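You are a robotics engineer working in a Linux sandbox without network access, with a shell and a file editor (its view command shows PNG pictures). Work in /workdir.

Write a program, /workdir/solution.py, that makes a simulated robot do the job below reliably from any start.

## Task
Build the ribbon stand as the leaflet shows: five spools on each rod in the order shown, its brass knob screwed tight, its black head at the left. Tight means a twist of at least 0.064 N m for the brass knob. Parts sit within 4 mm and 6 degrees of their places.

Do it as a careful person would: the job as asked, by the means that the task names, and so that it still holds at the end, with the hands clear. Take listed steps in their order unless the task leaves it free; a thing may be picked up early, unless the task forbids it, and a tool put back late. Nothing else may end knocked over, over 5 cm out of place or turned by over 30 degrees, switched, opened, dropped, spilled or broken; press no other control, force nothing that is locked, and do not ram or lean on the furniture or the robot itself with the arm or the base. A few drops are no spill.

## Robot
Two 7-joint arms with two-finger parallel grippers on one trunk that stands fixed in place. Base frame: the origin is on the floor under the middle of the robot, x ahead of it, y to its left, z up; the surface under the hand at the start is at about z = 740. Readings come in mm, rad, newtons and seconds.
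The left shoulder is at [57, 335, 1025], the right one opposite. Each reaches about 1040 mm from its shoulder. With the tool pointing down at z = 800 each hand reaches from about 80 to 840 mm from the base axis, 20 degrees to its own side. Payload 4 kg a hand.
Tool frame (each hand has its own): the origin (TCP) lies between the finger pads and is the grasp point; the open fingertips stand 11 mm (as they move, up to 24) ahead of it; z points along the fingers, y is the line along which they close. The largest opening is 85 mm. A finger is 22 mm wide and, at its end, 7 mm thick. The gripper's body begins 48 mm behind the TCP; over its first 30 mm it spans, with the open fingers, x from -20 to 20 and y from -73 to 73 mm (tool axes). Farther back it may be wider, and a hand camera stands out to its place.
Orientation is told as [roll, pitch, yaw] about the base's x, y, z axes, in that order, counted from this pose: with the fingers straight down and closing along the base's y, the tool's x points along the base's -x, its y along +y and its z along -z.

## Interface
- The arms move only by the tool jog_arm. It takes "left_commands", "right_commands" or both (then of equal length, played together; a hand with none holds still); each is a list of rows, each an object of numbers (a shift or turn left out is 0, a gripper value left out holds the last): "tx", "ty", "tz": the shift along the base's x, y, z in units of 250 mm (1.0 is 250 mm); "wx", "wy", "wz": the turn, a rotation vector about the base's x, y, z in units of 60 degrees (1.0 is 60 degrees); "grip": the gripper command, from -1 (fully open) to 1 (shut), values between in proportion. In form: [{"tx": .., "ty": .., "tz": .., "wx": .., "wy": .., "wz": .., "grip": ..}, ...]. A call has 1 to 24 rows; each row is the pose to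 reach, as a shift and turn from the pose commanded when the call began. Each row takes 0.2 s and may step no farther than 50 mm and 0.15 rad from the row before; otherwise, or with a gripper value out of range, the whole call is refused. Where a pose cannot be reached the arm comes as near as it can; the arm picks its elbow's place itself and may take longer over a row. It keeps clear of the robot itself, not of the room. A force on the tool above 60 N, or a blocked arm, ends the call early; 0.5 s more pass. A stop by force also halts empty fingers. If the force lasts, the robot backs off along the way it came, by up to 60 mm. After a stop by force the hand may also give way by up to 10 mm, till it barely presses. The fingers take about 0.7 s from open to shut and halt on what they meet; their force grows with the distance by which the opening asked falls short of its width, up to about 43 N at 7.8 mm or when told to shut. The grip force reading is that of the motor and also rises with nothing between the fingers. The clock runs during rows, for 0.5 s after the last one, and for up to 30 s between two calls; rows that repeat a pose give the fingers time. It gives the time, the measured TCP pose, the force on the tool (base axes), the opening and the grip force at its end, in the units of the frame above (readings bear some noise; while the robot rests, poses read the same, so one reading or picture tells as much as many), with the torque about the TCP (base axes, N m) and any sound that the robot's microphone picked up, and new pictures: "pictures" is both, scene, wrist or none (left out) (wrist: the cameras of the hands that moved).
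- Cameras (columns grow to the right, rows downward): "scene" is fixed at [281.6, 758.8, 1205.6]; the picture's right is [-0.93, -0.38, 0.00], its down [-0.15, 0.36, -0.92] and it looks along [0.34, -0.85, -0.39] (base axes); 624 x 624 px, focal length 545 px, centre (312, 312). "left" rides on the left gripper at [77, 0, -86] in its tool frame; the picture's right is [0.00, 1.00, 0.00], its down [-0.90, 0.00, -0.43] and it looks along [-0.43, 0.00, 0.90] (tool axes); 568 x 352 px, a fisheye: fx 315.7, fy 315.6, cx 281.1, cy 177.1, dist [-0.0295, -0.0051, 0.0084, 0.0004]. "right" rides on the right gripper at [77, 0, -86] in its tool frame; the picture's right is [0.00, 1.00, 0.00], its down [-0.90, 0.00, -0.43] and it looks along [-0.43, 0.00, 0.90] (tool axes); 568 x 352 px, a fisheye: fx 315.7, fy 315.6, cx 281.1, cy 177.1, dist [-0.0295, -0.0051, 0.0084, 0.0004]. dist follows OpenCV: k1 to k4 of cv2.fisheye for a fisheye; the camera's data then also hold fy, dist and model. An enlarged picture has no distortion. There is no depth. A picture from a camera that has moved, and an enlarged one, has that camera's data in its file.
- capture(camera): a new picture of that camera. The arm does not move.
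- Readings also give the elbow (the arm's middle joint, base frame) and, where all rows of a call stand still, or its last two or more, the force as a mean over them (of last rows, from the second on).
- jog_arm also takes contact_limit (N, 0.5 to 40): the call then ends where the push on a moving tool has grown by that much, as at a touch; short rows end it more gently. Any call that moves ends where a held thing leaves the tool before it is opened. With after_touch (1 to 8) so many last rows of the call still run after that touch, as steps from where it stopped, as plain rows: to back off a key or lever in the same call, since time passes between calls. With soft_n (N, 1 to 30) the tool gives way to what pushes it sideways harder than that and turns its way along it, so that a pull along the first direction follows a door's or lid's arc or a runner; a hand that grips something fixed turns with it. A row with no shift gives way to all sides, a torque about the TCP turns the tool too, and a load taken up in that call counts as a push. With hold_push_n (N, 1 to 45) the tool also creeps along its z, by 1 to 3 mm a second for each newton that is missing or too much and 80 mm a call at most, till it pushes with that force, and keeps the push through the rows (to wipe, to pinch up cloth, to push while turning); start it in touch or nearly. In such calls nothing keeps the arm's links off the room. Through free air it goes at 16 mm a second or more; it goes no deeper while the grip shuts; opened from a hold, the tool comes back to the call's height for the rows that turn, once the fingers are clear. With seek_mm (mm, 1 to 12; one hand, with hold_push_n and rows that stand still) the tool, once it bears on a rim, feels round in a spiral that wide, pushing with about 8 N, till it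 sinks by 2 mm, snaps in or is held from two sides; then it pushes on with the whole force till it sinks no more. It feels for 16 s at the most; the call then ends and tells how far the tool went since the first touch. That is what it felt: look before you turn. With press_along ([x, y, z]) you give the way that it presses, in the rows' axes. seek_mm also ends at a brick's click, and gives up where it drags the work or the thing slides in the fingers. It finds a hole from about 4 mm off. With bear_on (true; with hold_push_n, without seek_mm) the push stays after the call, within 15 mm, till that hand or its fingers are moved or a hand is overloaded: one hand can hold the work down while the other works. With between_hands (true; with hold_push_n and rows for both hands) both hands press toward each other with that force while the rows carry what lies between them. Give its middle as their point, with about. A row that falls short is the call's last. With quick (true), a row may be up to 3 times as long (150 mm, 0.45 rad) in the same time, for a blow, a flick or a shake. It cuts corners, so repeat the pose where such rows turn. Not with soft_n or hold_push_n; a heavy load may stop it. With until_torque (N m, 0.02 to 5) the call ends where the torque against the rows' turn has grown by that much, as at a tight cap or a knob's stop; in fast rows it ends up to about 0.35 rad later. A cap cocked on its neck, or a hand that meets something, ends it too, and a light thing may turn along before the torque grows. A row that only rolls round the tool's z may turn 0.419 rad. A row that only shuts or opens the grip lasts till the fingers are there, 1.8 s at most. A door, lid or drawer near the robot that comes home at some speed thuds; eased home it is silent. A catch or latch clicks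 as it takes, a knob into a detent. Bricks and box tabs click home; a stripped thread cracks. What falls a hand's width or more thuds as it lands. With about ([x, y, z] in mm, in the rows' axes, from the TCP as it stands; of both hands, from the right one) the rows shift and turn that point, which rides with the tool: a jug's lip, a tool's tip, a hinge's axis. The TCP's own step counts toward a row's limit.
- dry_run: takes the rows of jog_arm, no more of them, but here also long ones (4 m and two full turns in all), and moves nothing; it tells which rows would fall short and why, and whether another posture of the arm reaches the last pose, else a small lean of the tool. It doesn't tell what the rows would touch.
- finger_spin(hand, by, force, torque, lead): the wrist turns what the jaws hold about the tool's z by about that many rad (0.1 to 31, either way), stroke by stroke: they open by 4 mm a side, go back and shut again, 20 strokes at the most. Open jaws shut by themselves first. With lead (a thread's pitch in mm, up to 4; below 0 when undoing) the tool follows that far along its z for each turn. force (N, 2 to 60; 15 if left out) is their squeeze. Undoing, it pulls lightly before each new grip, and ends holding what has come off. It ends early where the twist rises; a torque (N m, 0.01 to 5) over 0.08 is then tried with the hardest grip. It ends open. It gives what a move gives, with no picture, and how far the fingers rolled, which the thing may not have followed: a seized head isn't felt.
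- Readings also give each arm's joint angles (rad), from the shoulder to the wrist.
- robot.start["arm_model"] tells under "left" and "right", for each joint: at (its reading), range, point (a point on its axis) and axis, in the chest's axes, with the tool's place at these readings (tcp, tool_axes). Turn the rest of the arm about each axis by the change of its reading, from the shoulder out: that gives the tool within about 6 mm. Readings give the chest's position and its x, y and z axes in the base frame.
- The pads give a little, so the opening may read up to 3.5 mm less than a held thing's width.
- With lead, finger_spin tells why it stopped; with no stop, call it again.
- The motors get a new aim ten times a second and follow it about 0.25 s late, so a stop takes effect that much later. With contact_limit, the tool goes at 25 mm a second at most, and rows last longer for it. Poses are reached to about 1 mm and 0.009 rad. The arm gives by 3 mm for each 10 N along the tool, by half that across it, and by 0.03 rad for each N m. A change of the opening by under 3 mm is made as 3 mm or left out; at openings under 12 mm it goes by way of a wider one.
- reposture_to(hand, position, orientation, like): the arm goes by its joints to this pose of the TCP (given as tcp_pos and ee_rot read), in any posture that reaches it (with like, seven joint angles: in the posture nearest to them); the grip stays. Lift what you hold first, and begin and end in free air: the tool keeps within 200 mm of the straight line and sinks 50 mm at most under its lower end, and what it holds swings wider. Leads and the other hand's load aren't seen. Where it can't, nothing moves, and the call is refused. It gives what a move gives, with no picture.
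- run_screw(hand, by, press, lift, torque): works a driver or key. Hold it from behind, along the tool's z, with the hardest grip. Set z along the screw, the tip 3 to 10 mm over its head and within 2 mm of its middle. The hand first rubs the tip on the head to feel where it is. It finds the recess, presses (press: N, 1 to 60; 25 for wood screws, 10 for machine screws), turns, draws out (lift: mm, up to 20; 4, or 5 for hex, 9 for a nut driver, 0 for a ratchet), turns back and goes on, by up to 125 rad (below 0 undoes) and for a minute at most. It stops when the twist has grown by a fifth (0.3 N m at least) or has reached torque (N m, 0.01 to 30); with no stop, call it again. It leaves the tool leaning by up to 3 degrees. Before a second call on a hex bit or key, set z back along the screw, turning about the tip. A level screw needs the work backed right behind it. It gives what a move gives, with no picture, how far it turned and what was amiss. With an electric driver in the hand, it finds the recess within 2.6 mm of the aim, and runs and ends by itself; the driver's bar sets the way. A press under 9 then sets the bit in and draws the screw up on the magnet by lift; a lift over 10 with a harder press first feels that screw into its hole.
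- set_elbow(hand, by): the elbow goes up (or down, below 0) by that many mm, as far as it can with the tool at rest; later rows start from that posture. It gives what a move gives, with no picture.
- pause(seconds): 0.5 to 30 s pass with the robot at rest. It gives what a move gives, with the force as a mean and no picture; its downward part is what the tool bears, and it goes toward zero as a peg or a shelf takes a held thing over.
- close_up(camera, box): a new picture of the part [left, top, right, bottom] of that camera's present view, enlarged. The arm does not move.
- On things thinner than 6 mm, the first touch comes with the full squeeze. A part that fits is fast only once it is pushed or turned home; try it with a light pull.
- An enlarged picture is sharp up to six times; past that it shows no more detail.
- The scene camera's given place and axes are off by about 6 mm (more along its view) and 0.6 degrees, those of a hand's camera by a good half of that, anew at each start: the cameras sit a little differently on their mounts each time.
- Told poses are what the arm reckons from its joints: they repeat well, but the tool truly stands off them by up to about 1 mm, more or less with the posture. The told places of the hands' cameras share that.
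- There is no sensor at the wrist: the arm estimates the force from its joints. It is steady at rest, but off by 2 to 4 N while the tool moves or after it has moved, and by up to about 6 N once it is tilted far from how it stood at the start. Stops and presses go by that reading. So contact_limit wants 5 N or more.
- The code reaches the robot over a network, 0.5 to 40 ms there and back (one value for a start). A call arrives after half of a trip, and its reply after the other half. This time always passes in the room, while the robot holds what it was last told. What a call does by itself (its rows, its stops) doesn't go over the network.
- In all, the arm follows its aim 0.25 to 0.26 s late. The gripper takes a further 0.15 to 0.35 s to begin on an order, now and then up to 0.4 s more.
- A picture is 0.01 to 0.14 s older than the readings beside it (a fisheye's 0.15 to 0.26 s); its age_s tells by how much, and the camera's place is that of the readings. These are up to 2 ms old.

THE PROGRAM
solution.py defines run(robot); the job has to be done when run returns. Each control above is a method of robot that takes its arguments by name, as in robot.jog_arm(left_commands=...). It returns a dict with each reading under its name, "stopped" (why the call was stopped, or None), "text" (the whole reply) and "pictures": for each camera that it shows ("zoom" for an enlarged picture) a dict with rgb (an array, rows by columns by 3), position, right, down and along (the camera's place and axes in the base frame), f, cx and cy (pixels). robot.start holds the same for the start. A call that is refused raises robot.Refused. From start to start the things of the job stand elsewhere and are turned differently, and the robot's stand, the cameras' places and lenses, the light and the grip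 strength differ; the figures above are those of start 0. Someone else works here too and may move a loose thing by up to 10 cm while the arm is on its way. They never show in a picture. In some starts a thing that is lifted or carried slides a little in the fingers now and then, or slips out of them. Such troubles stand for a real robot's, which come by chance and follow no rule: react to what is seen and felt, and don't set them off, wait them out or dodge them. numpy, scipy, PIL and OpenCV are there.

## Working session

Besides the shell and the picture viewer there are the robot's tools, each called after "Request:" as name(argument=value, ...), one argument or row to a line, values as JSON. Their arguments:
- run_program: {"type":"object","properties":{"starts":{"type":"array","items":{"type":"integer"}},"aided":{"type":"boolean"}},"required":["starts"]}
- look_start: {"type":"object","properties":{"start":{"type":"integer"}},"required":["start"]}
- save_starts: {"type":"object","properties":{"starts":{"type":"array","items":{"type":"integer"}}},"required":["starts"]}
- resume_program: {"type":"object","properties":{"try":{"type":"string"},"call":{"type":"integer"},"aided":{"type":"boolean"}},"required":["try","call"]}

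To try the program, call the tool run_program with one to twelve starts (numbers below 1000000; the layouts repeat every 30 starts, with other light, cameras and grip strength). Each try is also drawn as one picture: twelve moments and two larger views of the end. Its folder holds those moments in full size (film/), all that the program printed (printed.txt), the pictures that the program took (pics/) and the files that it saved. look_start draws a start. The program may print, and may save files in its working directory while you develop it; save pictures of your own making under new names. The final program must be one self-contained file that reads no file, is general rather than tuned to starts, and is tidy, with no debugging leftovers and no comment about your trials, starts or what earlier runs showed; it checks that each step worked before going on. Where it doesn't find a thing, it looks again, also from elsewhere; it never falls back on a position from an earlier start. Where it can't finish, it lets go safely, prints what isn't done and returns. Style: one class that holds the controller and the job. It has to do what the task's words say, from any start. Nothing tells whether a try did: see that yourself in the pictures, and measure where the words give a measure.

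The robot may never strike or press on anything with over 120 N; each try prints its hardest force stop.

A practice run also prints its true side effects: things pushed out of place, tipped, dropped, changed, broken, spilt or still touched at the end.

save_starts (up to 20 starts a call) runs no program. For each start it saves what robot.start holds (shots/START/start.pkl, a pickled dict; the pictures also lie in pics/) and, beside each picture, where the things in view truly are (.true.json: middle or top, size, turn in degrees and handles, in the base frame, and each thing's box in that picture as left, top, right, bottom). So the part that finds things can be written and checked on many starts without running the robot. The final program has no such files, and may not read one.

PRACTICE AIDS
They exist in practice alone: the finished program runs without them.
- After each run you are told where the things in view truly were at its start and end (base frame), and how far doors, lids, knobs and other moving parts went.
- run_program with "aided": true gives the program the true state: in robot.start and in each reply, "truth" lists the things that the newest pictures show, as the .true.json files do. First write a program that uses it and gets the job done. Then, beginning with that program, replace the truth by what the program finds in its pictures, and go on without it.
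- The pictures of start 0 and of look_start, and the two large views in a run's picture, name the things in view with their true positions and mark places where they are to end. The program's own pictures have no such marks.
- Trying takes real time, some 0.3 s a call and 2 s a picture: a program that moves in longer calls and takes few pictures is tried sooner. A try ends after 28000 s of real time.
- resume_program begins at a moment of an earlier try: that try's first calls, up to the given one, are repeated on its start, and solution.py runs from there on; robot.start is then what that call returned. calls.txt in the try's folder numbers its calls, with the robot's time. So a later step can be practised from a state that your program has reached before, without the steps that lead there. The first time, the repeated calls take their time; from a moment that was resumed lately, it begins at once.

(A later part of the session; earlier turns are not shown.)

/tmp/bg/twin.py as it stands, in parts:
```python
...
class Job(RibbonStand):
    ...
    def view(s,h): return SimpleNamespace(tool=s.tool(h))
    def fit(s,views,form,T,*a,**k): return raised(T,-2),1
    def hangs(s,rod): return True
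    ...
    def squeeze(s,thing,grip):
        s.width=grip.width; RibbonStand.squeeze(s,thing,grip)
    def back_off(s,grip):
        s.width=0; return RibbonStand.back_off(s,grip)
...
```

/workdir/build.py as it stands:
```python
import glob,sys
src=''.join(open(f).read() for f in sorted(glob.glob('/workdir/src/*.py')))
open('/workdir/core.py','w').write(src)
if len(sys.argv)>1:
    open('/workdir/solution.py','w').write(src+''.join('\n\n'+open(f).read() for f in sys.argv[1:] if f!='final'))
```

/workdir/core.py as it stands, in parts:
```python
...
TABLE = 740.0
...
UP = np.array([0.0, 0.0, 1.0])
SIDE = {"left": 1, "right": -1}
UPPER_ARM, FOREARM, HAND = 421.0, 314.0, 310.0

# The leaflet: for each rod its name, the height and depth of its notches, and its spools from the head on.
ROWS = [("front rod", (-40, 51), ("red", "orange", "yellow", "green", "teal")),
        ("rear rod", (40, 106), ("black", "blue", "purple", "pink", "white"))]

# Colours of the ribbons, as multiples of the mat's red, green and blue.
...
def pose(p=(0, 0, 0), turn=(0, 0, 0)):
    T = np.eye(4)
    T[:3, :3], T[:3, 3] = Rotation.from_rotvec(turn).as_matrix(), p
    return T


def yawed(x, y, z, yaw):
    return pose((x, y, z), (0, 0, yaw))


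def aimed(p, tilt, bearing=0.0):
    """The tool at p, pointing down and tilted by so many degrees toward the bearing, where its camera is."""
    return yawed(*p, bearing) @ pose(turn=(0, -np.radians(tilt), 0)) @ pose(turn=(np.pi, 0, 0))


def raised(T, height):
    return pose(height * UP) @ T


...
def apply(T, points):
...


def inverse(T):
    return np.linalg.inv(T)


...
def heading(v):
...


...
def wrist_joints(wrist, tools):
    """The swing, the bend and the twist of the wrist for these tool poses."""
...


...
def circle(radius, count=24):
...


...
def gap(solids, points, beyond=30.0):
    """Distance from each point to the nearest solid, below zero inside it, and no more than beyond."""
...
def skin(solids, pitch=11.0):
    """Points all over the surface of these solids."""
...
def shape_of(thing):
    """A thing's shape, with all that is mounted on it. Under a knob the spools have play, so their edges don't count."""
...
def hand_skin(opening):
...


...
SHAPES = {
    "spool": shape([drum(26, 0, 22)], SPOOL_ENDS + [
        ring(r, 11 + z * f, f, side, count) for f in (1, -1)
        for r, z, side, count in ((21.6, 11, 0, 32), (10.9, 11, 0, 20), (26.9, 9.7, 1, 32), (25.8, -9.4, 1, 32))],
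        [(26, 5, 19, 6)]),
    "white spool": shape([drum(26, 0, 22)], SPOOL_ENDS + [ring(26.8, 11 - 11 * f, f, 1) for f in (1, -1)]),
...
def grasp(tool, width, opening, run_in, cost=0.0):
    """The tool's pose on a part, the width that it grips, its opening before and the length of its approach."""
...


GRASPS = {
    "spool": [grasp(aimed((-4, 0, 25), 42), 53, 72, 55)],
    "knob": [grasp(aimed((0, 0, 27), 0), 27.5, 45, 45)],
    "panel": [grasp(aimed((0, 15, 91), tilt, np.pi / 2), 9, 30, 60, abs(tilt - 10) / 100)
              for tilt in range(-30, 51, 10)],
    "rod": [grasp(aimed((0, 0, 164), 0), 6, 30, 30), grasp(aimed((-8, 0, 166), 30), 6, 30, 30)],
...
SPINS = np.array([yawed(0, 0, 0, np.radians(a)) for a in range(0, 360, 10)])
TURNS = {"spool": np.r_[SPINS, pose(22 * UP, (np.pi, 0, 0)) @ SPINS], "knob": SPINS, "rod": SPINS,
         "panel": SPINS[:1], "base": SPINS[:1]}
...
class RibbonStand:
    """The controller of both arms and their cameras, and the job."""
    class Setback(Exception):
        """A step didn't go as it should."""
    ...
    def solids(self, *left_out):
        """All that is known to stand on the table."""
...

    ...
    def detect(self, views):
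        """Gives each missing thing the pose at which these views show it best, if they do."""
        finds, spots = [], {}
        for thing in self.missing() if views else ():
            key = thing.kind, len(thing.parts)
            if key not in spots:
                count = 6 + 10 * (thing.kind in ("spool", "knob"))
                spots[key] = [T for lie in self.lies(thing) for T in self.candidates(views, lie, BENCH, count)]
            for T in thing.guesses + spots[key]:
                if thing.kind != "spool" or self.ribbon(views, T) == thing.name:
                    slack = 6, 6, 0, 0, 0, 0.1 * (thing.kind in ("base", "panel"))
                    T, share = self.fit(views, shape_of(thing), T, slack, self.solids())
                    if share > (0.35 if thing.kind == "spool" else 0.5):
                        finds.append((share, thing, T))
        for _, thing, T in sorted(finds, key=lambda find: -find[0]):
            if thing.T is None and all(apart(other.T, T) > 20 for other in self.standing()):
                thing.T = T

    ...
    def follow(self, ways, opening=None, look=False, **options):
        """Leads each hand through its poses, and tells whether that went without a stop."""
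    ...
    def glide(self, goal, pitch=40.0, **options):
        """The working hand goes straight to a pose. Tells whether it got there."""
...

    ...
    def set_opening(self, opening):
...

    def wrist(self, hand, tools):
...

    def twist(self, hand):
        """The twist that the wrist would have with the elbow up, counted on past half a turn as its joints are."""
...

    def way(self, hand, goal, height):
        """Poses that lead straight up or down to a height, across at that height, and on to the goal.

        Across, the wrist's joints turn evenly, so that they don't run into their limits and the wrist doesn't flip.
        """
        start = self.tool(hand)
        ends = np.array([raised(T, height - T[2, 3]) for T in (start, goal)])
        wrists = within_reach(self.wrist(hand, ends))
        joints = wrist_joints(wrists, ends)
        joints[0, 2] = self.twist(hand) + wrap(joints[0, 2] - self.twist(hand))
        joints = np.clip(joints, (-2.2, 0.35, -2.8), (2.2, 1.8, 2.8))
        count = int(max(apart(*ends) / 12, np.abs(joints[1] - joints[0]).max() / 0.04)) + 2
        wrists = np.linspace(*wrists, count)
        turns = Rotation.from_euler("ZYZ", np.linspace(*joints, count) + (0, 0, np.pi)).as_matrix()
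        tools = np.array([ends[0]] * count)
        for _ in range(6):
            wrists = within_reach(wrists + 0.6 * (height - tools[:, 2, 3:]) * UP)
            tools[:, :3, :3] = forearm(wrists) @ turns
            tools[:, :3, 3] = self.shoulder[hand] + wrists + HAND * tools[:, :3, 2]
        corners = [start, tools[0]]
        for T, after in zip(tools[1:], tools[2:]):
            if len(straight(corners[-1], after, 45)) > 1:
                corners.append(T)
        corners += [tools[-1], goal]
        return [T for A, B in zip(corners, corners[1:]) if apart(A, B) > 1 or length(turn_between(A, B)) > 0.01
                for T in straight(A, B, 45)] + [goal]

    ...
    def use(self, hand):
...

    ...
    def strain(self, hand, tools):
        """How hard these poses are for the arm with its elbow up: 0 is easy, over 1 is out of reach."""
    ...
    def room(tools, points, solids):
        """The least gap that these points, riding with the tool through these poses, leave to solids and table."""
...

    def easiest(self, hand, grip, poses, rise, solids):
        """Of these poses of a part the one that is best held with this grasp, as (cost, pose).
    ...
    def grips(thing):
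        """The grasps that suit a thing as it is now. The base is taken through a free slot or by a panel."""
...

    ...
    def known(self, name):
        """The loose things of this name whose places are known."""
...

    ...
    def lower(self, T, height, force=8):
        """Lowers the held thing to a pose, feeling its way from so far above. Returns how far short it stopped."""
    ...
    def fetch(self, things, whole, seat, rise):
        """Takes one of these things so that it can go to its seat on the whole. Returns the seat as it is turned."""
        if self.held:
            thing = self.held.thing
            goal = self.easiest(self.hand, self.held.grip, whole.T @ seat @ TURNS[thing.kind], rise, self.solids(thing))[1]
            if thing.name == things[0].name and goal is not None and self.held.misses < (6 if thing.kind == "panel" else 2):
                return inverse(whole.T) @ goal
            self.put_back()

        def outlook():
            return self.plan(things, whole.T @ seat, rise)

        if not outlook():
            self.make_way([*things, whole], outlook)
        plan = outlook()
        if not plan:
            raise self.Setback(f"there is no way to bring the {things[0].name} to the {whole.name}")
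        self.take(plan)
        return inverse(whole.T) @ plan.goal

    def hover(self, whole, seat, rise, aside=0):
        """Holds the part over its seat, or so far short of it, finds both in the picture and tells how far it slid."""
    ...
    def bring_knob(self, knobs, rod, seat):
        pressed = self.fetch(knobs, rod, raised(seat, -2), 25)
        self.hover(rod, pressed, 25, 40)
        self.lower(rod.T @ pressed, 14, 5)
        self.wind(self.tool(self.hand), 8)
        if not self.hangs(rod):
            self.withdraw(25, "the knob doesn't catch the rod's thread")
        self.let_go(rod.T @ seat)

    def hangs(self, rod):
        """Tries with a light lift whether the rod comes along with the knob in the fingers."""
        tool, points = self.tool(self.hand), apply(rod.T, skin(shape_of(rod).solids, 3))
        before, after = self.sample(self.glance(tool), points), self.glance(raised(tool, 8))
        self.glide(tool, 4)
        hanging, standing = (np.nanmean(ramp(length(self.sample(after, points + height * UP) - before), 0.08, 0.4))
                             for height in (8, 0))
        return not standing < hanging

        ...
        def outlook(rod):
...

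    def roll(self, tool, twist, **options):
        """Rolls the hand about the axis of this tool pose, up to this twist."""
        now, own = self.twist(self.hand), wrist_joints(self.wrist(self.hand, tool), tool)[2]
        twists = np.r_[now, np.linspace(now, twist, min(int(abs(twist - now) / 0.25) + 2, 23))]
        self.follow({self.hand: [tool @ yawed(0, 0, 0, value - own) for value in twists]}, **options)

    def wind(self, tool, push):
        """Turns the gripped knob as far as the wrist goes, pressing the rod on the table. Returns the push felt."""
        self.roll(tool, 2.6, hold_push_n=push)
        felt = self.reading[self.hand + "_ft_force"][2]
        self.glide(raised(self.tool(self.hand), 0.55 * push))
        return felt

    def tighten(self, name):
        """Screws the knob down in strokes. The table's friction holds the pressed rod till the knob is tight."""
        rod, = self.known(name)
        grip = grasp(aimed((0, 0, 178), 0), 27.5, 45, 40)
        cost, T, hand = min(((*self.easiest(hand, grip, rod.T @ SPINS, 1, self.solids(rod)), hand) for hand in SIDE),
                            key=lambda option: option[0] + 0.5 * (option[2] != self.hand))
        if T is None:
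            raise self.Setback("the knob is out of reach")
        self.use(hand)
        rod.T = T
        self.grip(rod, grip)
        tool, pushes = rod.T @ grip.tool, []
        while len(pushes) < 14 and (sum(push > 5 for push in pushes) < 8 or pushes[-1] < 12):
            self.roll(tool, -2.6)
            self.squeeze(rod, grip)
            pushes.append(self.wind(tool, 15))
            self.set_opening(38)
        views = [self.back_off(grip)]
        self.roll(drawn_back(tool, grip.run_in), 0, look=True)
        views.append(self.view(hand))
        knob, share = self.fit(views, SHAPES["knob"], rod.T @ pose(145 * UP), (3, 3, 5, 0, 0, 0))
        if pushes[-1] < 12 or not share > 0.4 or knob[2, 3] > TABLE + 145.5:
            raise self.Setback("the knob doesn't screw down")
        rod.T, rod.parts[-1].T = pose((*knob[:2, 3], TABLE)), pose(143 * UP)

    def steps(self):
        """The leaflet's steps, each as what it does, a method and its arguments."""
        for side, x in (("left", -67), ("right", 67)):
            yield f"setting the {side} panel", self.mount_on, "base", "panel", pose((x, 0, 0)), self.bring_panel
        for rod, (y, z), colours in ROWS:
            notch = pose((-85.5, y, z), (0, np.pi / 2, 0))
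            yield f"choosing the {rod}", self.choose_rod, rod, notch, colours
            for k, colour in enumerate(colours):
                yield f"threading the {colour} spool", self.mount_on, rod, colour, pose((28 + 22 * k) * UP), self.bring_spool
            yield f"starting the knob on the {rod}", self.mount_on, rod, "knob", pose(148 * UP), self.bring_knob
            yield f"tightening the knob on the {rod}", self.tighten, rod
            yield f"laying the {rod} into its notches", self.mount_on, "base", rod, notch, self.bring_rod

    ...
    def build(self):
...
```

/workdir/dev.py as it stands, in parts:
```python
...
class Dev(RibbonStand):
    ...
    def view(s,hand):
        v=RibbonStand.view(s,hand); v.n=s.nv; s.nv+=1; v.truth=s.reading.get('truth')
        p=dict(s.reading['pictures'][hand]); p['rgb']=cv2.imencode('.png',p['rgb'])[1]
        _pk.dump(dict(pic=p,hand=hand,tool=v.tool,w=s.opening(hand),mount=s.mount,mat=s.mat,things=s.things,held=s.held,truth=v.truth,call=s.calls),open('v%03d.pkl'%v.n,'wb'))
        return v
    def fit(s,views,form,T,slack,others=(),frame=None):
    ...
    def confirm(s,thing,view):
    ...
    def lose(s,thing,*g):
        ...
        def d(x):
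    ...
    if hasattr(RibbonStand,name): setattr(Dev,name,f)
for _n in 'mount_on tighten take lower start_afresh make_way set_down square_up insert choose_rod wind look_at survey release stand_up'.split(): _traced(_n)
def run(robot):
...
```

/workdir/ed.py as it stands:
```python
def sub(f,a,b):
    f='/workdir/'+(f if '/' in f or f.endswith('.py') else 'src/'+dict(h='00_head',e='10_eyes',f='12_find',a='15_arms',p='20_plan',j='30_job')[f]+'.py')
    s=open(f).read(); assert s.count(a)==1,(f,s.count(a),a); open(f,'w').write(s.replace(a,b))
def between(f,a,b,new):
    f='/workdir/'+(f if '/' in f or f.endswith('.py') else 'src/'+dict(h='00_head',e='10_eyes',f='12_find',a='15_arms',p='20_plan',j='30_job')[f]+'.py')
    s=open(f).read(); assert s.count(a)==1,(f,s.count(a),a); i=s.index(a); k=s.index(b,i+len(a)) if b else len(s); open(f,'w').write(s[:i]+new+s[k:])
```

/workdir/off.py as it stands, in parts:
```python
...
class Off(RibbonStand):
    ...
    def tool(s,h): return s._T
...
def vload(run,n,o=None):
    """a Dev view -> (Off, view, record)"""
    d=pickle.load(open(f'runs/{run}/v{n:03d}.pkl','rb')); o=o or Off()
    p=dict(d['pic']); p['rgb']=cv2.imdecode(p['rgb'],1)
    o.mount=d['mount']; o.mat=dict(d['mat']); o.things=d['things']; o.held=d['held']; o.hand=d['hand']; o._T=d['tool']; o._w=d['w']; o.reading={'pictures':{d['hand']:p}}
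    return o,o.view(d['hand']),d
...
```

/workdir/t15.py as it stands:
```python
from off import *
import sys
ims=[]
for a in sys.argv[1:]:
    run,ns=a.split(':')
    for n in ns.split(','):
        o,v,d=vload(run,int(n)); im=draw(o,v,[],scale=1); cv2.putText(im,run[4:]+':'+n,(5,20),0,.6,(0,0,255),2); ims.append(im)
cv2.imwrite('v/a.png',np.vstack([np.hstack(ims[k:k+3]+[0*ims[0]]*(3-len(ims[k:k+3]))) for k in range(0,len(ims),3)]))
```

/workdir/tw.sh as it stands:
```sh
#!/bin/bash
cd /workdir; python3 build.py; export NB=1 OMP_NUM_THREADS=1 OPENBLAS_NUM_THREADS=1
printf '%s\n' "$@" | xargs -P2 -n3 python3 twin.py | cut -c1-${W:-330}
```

View /workdir/v/a.png

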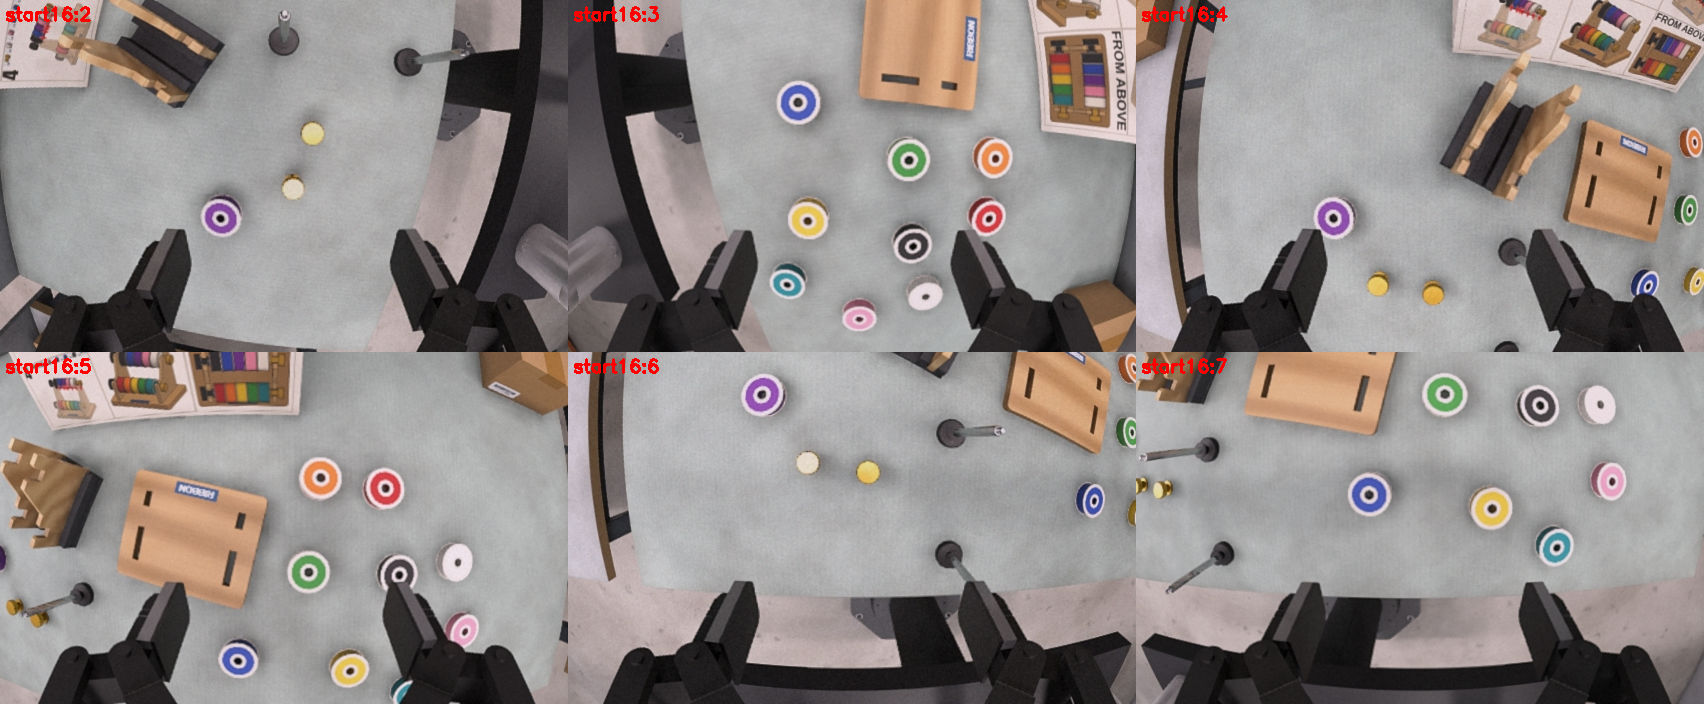

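```bash
cd /workdir && rm -rf src_v4 && cp -r src src_v4 && python3 - <<'E'
from ed import *
between('j','    def roll(self, tool, twist','    def steps(self):','''    def roll(self, tool, twist, **options):
        """Rolls the hand about the axis of this tool pose, up to this twist."""
        now = self.twist(self.hand)
        twists = np.r_[now, np.linspace(now, twist, min(int(abs(twist - now) / 0.25) + 2, 21))]
        self.follow({self.hand: [self.rolled(tool, value) for value in twists]}, **options)

    def wind(self, push):
        """Turns the gripped knob as far as the wrist goes, pressing the rod on the table. Returns the push felt."""
        self.roll(self.tool(self.hand), STROKE / 2, hold_push_n=push)
        felt = self.reading[self.hand + "_ft_force"][2]
        self.glide(raised(self.tool(self.hand), 0.55 * push))
        return felt

    def stroke(self, rod, grip):
        """Takes a new grip on the knob, wherever the rod has crept, and screws it on. Returns the push felt."""
        self.roll(rod.T @ grip.tool, -STROKE / 2, look=True)
        self.confirm(rod, self.view(self.hand))
        self.glide(self.rolled(rod.T @ grip.tool, -STROKE / 2))
        self.squeeze(rod, grip)
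        push = self.wind(15)
        self.set_opening(grip.opening)
        knob = rod.parts[-1]
        knob.T = pose(max(SEATED, knob.T[2, 3] - SINK) * UP)
        return push

    def knob_height(self, rod, grip):
        """Backs off the knob and measures from two sides how high it sits, or NaN if that isn't seen."""
        views = [self.back_off(grip)]
        self.confirm(rod, views[0])
        self.roll(self.tool(self.hand), 0, look=True)
        T, share = self.fit(views + [self.view(self.hand)], SHAPES["knob"], rod.T @ pose((SEATED + 1) * UP),
                            (1.5, 1.5, 5, 0, 0, 0))
        return T[2, 3] - TABLE if share > 0.5 else np.nan

    def tighten(self, name):
        """Screws the knob down and two strokes on. The table holds the pressed rod till the knob is tight."""
        rod, = self.known(name)
        knob, grip = rod.parts[-1], GRASPS["screwing"]
        cost, T, hand = min(((*self.easiest(hand, grip, rod.T @ SPINS, 1, self.solids(rod)), hand) for hand in SIDE),
                            key=lambda option: option[0] + 0.5 * (option[2] != self.hand))
        if T is None:
            raise self.Setback("the knob is out of reach")
        self.use(hand)
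        for leeway in (1.5, 2, 3):
            rod.T = pose(rod.T[:3, 3]) @ pose(-T[:3, 3]) @ T
            self.grip(rod, grip)
            pushes = [self.stroke(rod, grip) for _ in range(round((knob.T[2, 3] - SEATED) / SINK) + 2)]
            height = self.knob_height(rod, grip)
            if min(pushes) > 6 and max(pushes[-2:]) > 12 and height < SEATED + leeway:
                return
            knob.T = pose(np.clip(np.nan_to_num(height), SEATED, STARTED) * UP)
        raise self.Setback("the knob doesn't screw down")

''')
sub('j','''        self.hover(rod, pressed, 25, 40)
        self.lower(rod.T @ pressed, 14, 5)
        self.wind(self.tool(self.hand), 8)
''','''        pressed = inverse(rod.T) @ self.rolled(rod.T @ pressed @ inverse(self.held.T), 0.2 - STROKE / 2) @ self.held.T
        pressed = yawed(*raised(seat, -2)[:3, 3], heading(pressed[:3, 0]))
        self.hover(rod, pressed, 25, 40)
        self.lower(rod.T @ pressed, 14, 5)
        self.wind(8)
''')
sub('j','return not standing < hanging','return not standing < 0.6 * hanging')
sub('j','"knob", pose(148 * UP), self.bring_knob','"knob", pose(STARTED * UP), self.bring_knob')
sub('a','    def way(self, hand, goal, height):','''    def rolled(self, tool, twist):
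        """This pose of the working hand, rolled about its own axis till the wrist has this twist."""
        return tool @ yawed(0, 0, 0, twist - wrist_joints(self.wrist(self.hand, tool), tool)[2])

    def way(self, hand, goal, height):''')
sub('h','''HAND = 421.0, 314.0, 310.0
''','''HAND = 421.0, 314.0, 310.0

# A knob's height on its rod after the first stroke of the wrist and when it is home; the stroke and its advance.
STARTED, SEATED = 148.0, 143.0
STROKE, SINK = 5.2, 0.83
''')
sub('h','''    "knob": [grasp(aimed((0, 0, 27), 0), 27.5, 45, 45)],
''','''    "knob": [grasp(aimed((0, 0, 27), 0), 27.5, 45, 45)],
    "screwing": grasp(aimed((0, 0, 181), 0), 27.5, 60, 40),
''')
sub('f','''                    if share > (0.35 if thing.kind == "spool" else 0.5):
''','''                    free = gap(self.fixtures, apply(T, shape_of(thing).edges[:, 0].mean(0))) > 8
                    if free and share > (0.35 if thing.kind == "spool" else 0.5):
''')
sub('j','''        if not plan:
            raise self.Setback(f"there is no way''','''        if not plan:
            for thing in things:
                self.lose(thing)
            raise self.Setback(f"there is no way''')
sub('dev.py','held=s.held,truth','held=s.held,fixtures=s.fixtures,truth')
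sub('dev.py','choose_rod wind look_at','choose_rod wind knob_height look_at')
sub('off.py',"o.held=d['held'];","o.held=d['held']; o.fixtures=d.get('fixtures',[]);")
sub('twin.py',"return raised(T,-2),1","return raised(T,-1),1")
E
./tw.sh 0 1 2 3 15/2 1/4
```

```text
 0/None llrrrrrlrrrlrrlr | short 0 elb 28 rep 0 flips 0 q6 32@16 link 64@364 arms 208@248 body 16@30 easel 100@1 clock 752 t13
 3/None  pan:r2.5  bas:l0.5 lrrrrrllrrlrrll | short 0 elb 18 rep 0 flips 0 q6 38@71 link 87@51 arms 145@68 body 7@255 easel 94@50 clock 744 t14
 1/None  bas:l0.1 llrrrrrllrllrrll | short 0 elb 22 rep 0 flips 0 q6 43@223 link 99@221 arms 89@229 body 4@71 easel 63@246 clock 746 t16
 2/None llrrrrrlrrrlrrlr | short 0 elb 16 rep 0 flips 0 q6 34@245 link 67@176 arms 258@340 body 16@68 easel 56@246 clock 682 t12
Stopped, as there is no way to bring the knob to the rear rod. Not done: starting the knob on the rear rod, tightening the knob on the rear rod, laying the rear rod into its notches.
15/2 llrrrrrlrrrrrr [258 there is no way to bring the knob to the rear rod]  | short 0 elb 26 rep 0 flips 0 q6 48@26 link 57@185 arms 223@196 body 11@46 easel 78@226 clock 600 t216
Stopped, as there is no way to bring the orange to the front rod. Not done: threading the orange spool, threading the yellow spool, threading the green spool, threading the teal spool, starting the knob on the front rod, tightening the knob on the front rod, laying the front rod into its notches, choosing the rear rod, threading
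 1/4 lll [42 there is no way to bring the orange to the front rod]  | short 0 elb 19 rep 0 flips 0 q6 43@11 link 150@1 arms 270@1 body 17@41 easel 58@34 clock 196 t163
```

```bash
cd /workdir && python3 - <<'E'
from ed import *
sub('j','''        pressed = inverse(rod.T) @ self.rolled(rod.T @ pressed @ inverse(self.held.T), 0.2 - STROKE / 2) @ self.held.T
        pressed = yawed(*raised(seat, -2)[:3, 3], heading(pressed[:3, 0]))
''','''        pressed = pressed @ yawed(0, 0, 0, self.twist_at(self.hand, rod.T @ pressed @ inverse(self.held.T)) + 0.45 * STROKE)
''')
sub('a','''    def rolled(self, tool, twist):
        """This pose of the working hand, rolled about its own axis till the wrist has this twist."""
        return tool @ yawed(0, 0, 0, twist - wrist_joints(self.wrist(self.hand, tool), tool)[2])
''','''    def twist_at(self, hand, tool):
        return wrist_joints(self.wrist(hand, tool), tool)[2]

    def rolled(self, tool, twist):
        """This pose of the working hand, rolled about its own axis till the wrist has this twist."""
        return tool @ yawed(0, 0, 0, twist - self.twist_at(self.hand, tool))
''')
E
python3 build.py; cat > t23.py <<'E'
import sys
from twin import *
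import cv2
class J(Job):
    def make_way(s,things,outlook):
        RibbonStand.make_way(s,things,outlook)
        if not outlook(): s.fail=things; raise KeyError
n,seed=map(int,sys.argv[1].split('/'))
j=J(n,np.random.default_rng([n,seed]))
try: j.build()
except KeyError: pass
print([(t.name,t.T[:3,3].round().tolist()) for t in j.things]); print([(t.name) for t in j.fail])
im=np.full((700,1300,3),255,np.uint8)
for T,h,r in j.solids():
    P=skin([(T,h,r)],4)
    for p in P: cv2.circle(im,(int(650-p[1]),int(1000-p[0])),1,(int(min(255,(p[2]-740)*1.5)),0,0),-1)
for t in j.things: cv2.putText(im,t.name,(int(650-t.T[1,3]),int(1000-t.T[0,3])),0,.5,(0,0,255),1)
cv2.imwrite('v/%s.png'%sys.argv[2],im)
th=j.fail[0]
for h in SIDE:
    for g in j.grips(th):
        tools=th.T@TURNS[th.kind]@g.tool
        st=j.strain(h,tools); rm=[j.room([T],hand_skin(g.opening),j.solids(th)) for T in tools]
        print(h,[(k,round(a,2),round(b)) for k,(a,b) in enumerate(zip(st,rm)) if a<1.1][:36])
E
(NB=1 python3 t23.py 15/2 a > /tmp/a.txt &) ; NB=1 python3 t23.py 1/4 b; sleep 10; cat /tmp/a.txt; python3 -c "
import cv2,numpy as np
cv2.imwrite('v/a.png',np.vstack([cv2.imread('v/a.png'),cv2.imread('v/b.png')]))"
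```

```text
[('base', [589.0, 4.0, 758.0]), ('rod', [451.0, 175.0, 740.0]), ('knob', [551.0, 199.0, 740.0]), ('front rod', [630.0, 237.0, 740.0]), ('knob', [538.0, 283.0, 740.0]), ('orange', [748.0, -30.0, 740.0]), ('yellow', [741.0, -144.0, 740.0]), ('green', [561.0, -228.0, 740.0]), ('teal', [462.0, -57.0, 740.0]), ('black', [792.0, -278.0, 740.0]), ('blue', [751.0, -416.0, 740.0]), ('purple', [551.0, -374.0, 740.0]), ('pink', [677.0, -283.0, 740.0]), ('white', [616.0, -458.0, 740.0])]
['orange', 'front rod']
left [(0, np.float64(0.53), -4), (1, np.float64(0.45), -4), (2, np.float64(0.65), -4), (3, np.float64(0.86), -4), (4, np.float64(1.08), -4), (26, np.float64(1.04), -1), (27, np.float64(0.82), -3), (28, np.float64(0.61), -4), (29, np.float64(0.45), -4), (30, np.float64(0.58), -4), (31, np.float64(0.84), -4), (32, np.float64(1.08), -4), (34, np.float64(1.04), -4), (35, np.float64(0.8), -4)]
right [(0, np.float64(0.8), -4), (1, np.float64(1.02), -4), (3, np.float64(1.05), -4), (4, np.float64(0.85), -4), (5, np.float64(0.61), -4), (6, np.float64(0.49), -3), (7, np.float64(0.46), 0), (8, np.float64(0.66), 0), (9, np.float64(0.88), 3), (31, np.float64(0.93), -4), (32, np.float64(0.71), -4), (33, np.float64(0.5), -4), (34, np.float64(0.48), -4), (35, np.float64(0.56), -4)]Traceback (most recent call last):
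  File "<string>", line 3, in <module>
    cv2.imwrite('v/a.png',np.vstack([cv2.imread('v/a.png'),cv2.imread('v/b.png')]))
                          ~~~~~~~~~^^^^^^^^^^^^^^^^^^^^^^^^^^^^^^^^^^^^^^^^^^^^^^^
    return _nx.concatenate(arrs, 0, dtype=dtype, casting=casting)
           ~~~~~~~~~~~~~~~^^^^^^^^^^^^^^^^^^^^^^^^^^^^^^^^^^^^^^^
ValueError: all the input array dimensions except for the concatenation axis must match exactly, but along dimension 1, the array at index 0 has size 1704 and the array at index 1 has size 1300
```

View /workdir/v/a.png

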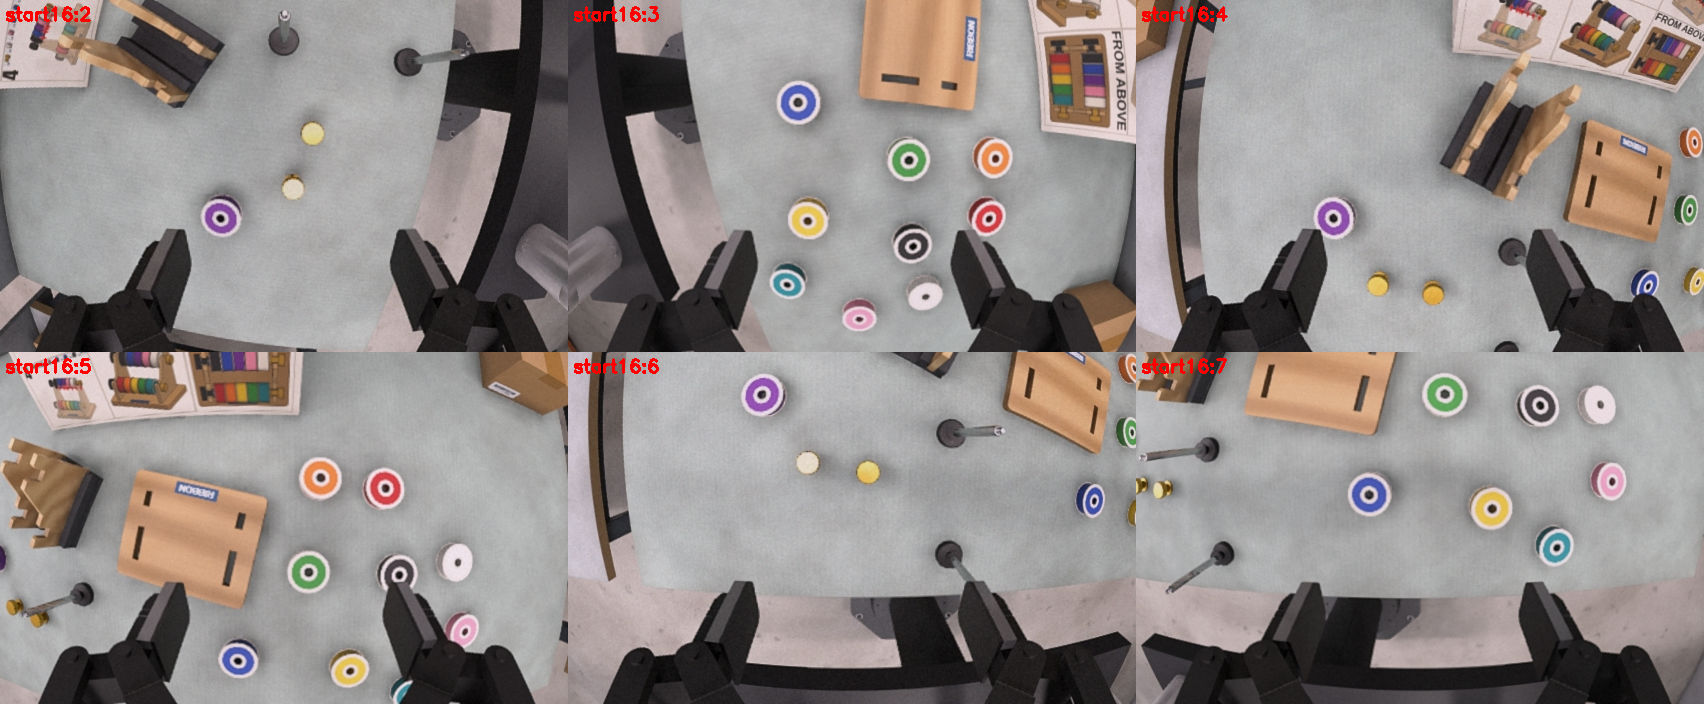

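```bash
cd /workdir && sleep 15; cat /tmp/a.txt; python3 -c "
import cv2,numpy as np
cv2.imwrite('v/c.png',np.vstack([cv2.imread('v/a.png'),cv2.imread('v/b.png')]))"
```

```text
[('base', [524.0, -91.0, 758.0]), ('rod', [442.0, 150.0, 740.0]), ('knob', [770.0, 94.0, 740.0]), ('black', [623.0, -363.0, 740.0]), ('blue', [498.0, -239.0, 740.0]), ('purple', [773.0, 173.0, 740.0]), ('pink', [586.0, -488.0, 740.0]), ('white', [777.0, -422.0, 740.0])]
['rod']
left [(0, np.float64(0.42), 30), (1, np.float64(0.42), 30), (2, np.float64(0.42), 30), (3, np.float64(0.42), 30), (4, np.float64(0.42), 30), (5, np.float64(0.42), 30), (6, np.float64(0.42), 30), (7, np.float64(0.42), 30), (8, np.float64(0.42), 30), (9, np.float64(0.42), 30), (10, np.float64(0.42), 30), (11, np.float64(0.5), 30), (12, np.float64(0.62), 30), (13, np.float64(0.76), 30), (14, np.float64(0.92), 30), (15, np.float64(1.1), 30), (17, np.float64(0.94), 30), (18, np.float64(0.78), 30), (19, np.float64(0.64), 30), (20, np.float64(0.52), 30), (21, np.float64(0.42), 30), (22, np.float64(0.42), 30), (23, np.float64(0.42), 30), (24, np.float64(0.42), 30), (25, np.float64(0.42), 30), (26, np.float64(0.42), 30), (27, np.float64(0.42), 30), (28, np.float64(0.42), 30), (29, np.float64(0.42), 30), (30, np.float64(0.42), 30), (31, np.float64(0.42), 30), (32, np.float64(0.42), 30), (33, np.float64(0.42), 30), (34, np.float64(0.42), 30), (35, np.float64(0.42), 30)]
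left [(0, np.float64(0.94), 30), (1, np.float64(0.83), 30), (2, np.float64(0.7), 30), (3, np.float64(0.57), 30), (4, np.float64(0.44), 30), (5, np.float64(0.37), 30), (6, np.float64(0.42), 30), (7, np.float64(0.47), 30), (8, np.float64(0.52), 30), (9, np.float64(0.58), 30), (10, np.float64(0.65), 30), (11, np.float64(0.72), 30), (12, np.float64(0.81), 30), (13, np.float64(0.91), 30), (14, np.float64(1.02), 30), (17, np.float64(1.03), 30), (18, np.float64(0.92), 30), (19, np.float64(0.82), 30), (20, np.float64(0.73), 30), (21, np.float64(0.66), 30), (22, np.float64(0.59), 30), (23, np.float64(0.53), 30), (24, np.float64(0.47), 30), (25, np.float64(0.42), 30), (26, np.float64(0.38), 30), (27, np.float64(0.43), 30), (28, np.float64(0.55), 30), (29, np.float64(0.68), 30), (30, np.float64(0.81), 30), (31, np.float64(0.92), 30), (32, np.float64(1.0), 30), (35, np.float64(1.01), 30)]
right [(0, np.float64(0.52), 30), (1, np.float64(0.52), 30), (2, np.float64(0.52), 30), (3, np.float64(0.52), 30), (4, np.float64(0.52), 30), (5, np.float64(0.52), 30), (6, np.float64(0.52), 30), (7, np.float64(0.52), 30), (8, np.float64(0.52), 30), (9, np.float64(0.52), 30), (10, np.float64(0.52), 30), (11, np.float64(0.52), 30), (12, np.float64(0.52), 30), (13, np.float64(0.52), 30), (14, np.float64(0.52), 30), (15, np.float64(0.52), 30), (16, np.float64(0.52), 30), (17, np.float64(0.52), 30), (18, np.float64(0.52), 30), (19, np.float64(0.53), 30), (20, np.float64(0.65), 30), (21, np.float64(0.8), 30), (22, np.float64(0.96), 30), (24, np.float64(1.08), 30), (25, np.float64(0.9), 30), (26, np.float64(0.75), 30), (27, np.float64(0.61), 30), (28, np.float64(0.52), 30), (29, np.float64(0.52), 30), (30, np.float64(0.52), 30), (31, np.float64(0.52), 30), (32, np.float64(0.52), 30), (33, np.float64(0.52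), 30), (34, np.float64(0.52), 30), (35, np.float64(0.52), 30)]
right [(0, np.float64(0.37), 30), (1, np.float64(0.37), 30), (2, np.float64(0.37), 30), (3, np.float64(0.56), 30), (4, np.float64(0.72), 30), (5, np.float64(0.81), 30), (6, np.float64(0.79), 30), (7, np.float64(0.67), 30), (8, np.float64(0.5), 30), (9, np.float64(0.35), 30), (10, np.float64(0.35), 30), (11, np.float64(0.36), 30), (12, np.float64(0.36), 30), (13, np.float64(0.36), 30), (14, np.float64(0.52), 30), (15, np.float64(0.69), 30), (16, np.float64(0.84), 30), (17, np.float64(0.98), 30), (30, np.float64(0.93), 30), (31, np.float64(0.79), 30), (32, np.float64(0.63), 30), (33, np.float64(0.52), 30), (34, np.float64(0.52), 30), (35, np.float64(0.47), 30)]
```

View /workdir/v/c.png

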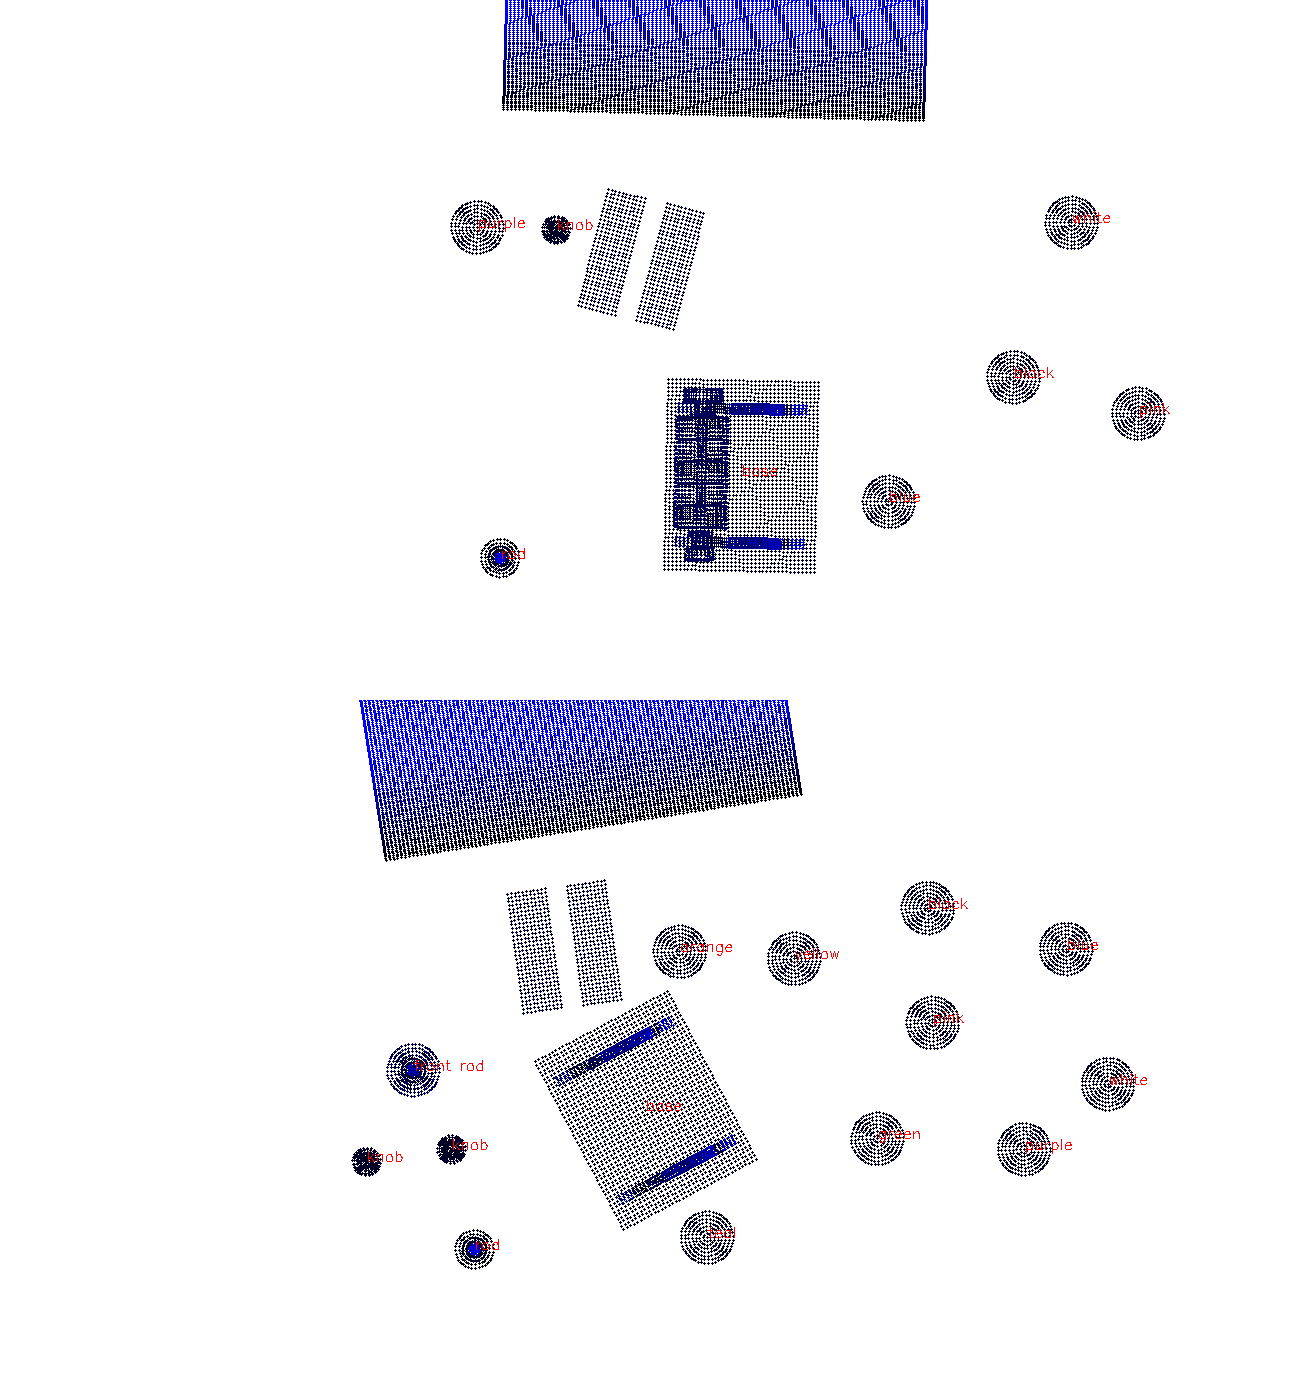

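```bash
cd /workdir && for s in 2 4 10 13; do echo == $s; grep -h "DROP" runs/025_start$s/log.txt | cut -c1-150; done; cat e13.py; ls runs/026_start9/v*.pkl | wc -l; grep -n "detect\|look_at\|survey" runs/026_start9/log.txt | sed -n 4,14p | cut -c1-200
```

```text
== 2
  16   59.8 DROP white from [ 869. -316.  770.] -> [860.0, -323.0, 766.0] tilt 90 views [9, 10]
  28   93.8 DROP black from [ 628. -263.  770.] -> [626.0, -251.0, 767.0] tilt 90 views [12, 13, 14]
  41  130.2 DROP red from [ 768. -268.  770.] -> [764.0, -277.0, 767.0] tilt 90 views [16, 17, 18]
  53  156.3 DROP yellow from [ 499. -233.  901.] -> [501.0, -239.0, 751.0] tilt 0 views [20, 21, 22]
  64  184.1 DROP knob from [604. 184. 911.] -> [471.0, 260.0, 754.0] tilt 180 views [24, 25, 26]
  77  220.6 DROP knob from [581. 320. 781.] -> [471.0, 260.0, 754.0] tilt 180 views [28, 29, 30]
  92  257.4 DROP panel from [726. 151. 823.] -> [752.0, 270.0, 815.0] tilt 0 views [32, 33, 34]
== 4
  17   59.5 DROP white from [ 677. -430.  770.] -> [678.0, -418.0, 767.0] tilt 90 views [9, 10, 11]
  31   98.5 DROP black from [ 525. -252.  770.] -> [533.0, -261.0, 767.0] tilt 90 views [13, 14, 15]
  41  126.9 DROP red from [ 674. -321.  770.] -> [680.0, -309.0, 767.0] tilt 90 views [17, 18, 19]
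  53  153.7 DROP yellow from [ 403. -237.  901.] -> [406.0, -252.0, 751.0] tilt 0 views [21, 22, 23]
  64  180.8 DROP knob from [523. 291. 911.] -> [451.0, 375.0, 754.0] tilt 0 views [25, 26]
== 10
  17   59.6 DROP white from [ 747. -505.  770.] -> [744.0, -493.0, 767.0] tilt 90 views [9, 10, 11]
  28   90.9 DROP black from [ 572. -425.  770.] -> [574.0, -414.0, 767.0] tilt 90 views [13, 14, 15]
  40  123.0 DROP red from [ 679. -428.  770.] -> [669.0, -422.0, 767.0] tilt 90 views [17, 18, 19]
  52  154.7 DROP yellow from [ 492. -386.  901.] -> [492.0, -387.0, 751.0] tilt 0 views [21, 22]
  62  180.3 DROP knob from [459. 298. 911.] -> [434.0, 414.0, 754.0] tilt 82 views [24, 25]
  74  212.7 DROP knob from [577. 328. 781.] -> [434.0, 414.0, 754.0] tilt 82 views [27, 28]
  84  233.7 DROP panel from [583. -98. 823.] -> [751.0, -131.0, 804.0] tilt 90 views [30, 31, 32]
  95  262.3 DROP panel from [ 569. -127.  808.] -> [586.0, 2.0, 805.0] tilt 91 views [34, 35, 36]
== 13
  19   71.1 DROP white from [ 775. -459.  770.] -> [765.0, -461.0, 767.0] tilt 90 views [9, 10, 11]
  29   99.7 DROP black from [ 623. -351.  770.] -> [621.0, -361.0, 767.0] tilt 90 views [13, 14, 15]
  42  137.1 DROP red from [ 784. -337.  770.] -> [779.0, -347.0, 767.0] tilt 90 views [17, 18, 19]
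  53  164.0 DROP yellow from [ 478. -398.  901.] -> [478.0, -406.0, 751.0] tilt 0 views [21, 22]
  63  188.1 DROP knob from [530. 184. 911.] -> [418.0, 278.0, 754.0] tilt 180 views [24, 25]
  74  220.6 DROP knob from [558. 359. 781.] -> [418.0, 278.0, 754.0] tilt 180 views [27, 28]
  89  253.5 DROP panel from [687.  79. 822.] -> [672.0, 185.0, 815.0] tilt 0 views [30, 31, 32]
def run(robot):
    s=Dev(robot); rng=np.random.default_rng(int(abs(robot.start['truth'][0]['centre'][1])))
    def drop(thing,T):
        s.travel(T@inverse(s.held.T)); g=s.held.grip; s.held=None; s.set_opening(g.opening); s.glide(drawn_back(s.tool(s.hand),30))
        s.lose(thing); r=robot.capture(camera='scene')
        key=dict(panel='panel',knob='knob').get(thing.kind,thing.name+' ribbon')
        ts=[t for t in r['truth'] if key in t['name']]; t=min(ts,key=lambda t:length(t['centre'][:2]-T[:2,3]))
        V=s.look_at(T[:3,3] if length(t['centre'][:2]-T[:2,3])<120 else np.array(t['centre']))
        line='%s from %s -> %s tilt %s views %s'%(thing.name,np.round(T[:3,3]),t['centre'],t.get('tilt'),[v.n for v in V]); s.log('DROP',line); print(line)
        s.things=[x for x in s.things if x is not thing]+[part('groove','groove',pose((*t['centre'][:2],TABLE+10)))]
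    try:
        s.look_round(); base=s.base
        for k,name in enumerate(('white','black','red','yellow')):
            th=s.known(name)[0]; goal=raised(th.T,27)@pose(turn=(0,np.pi/2,0))@pose(-11*UP)
            if k<3:
                plans=[p for p in (s.plan([th],pose((*th.T[:2,3],TABLE+30))@yawed(0,0,0,a)@pose(turn=(0,np.pi/2,0))@pose(-11*UP),30) for a in rng.uniform(0,6.3,4)) if p]
                if not plans: continue
                p=min(plans,key=lambda p:p.cost); s.take(p); drop(th,p.goal)
            else:
                p=s.plan([th],raised(th.T,1),30); s.take(p); drop(th,raised(p.goal,160)@pose(turn=(0,0.2,0)))
        for k,th in enumerate(s.known('knob')):
            p=s.plan([th],raised(th.T,1),30); s.take(p); drop(th,raised(p.goal,(170,40)[k])@pose(turn=(0,(-0.3,-0.9)[k],0)))
        for k in range(2):
            seat=pose((67*(2*k-1),0,0)); s.fetch(s.known('panel'),base,seat,45); th=s.held.thing
            drop(th,raised(base.T@seat,50)@pose((6,0,0)) if k else raised(pose(0.5*((base.T@seat)[:3,3]-th.T[:3,3]))@th.T,40))
    except Exception as e:
        s.log(_tb.format_exc()); print('EXC',repr(e))
148
44:  21   61.2 detect [('panel', [466, 24, 758], 1.0)]
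45:  21   61.2 detect []
218: 126  287.0 > look_at .
227: 134  308.7 detect [('front rod', None, None)]
228: 134  308.7 detect [('front rod', None, None)]
248: 144  328.4 > look_at .
258: 153  349.4 detect [('front rod', None, None), ('knob', [637, -64, 740], 1.0)]
259: 153  349.4 detect [('front rod', None, None)]
263: 156  358.1 > survey 220
271: 160  368.7 detect [('front rod', None, None)]
273: 160  368.7 detect [('front rod', None, None), ('knob', [782, -137, 740], 1.0)]
```

```bash
cd /workdir && python3 t15.py 025_start10:24,25,28,30,31,32,34,35,36 025_start2:24,25,26 025_start13:24,25,31 026_start13:47,48,49
```

```text
(no output)
```

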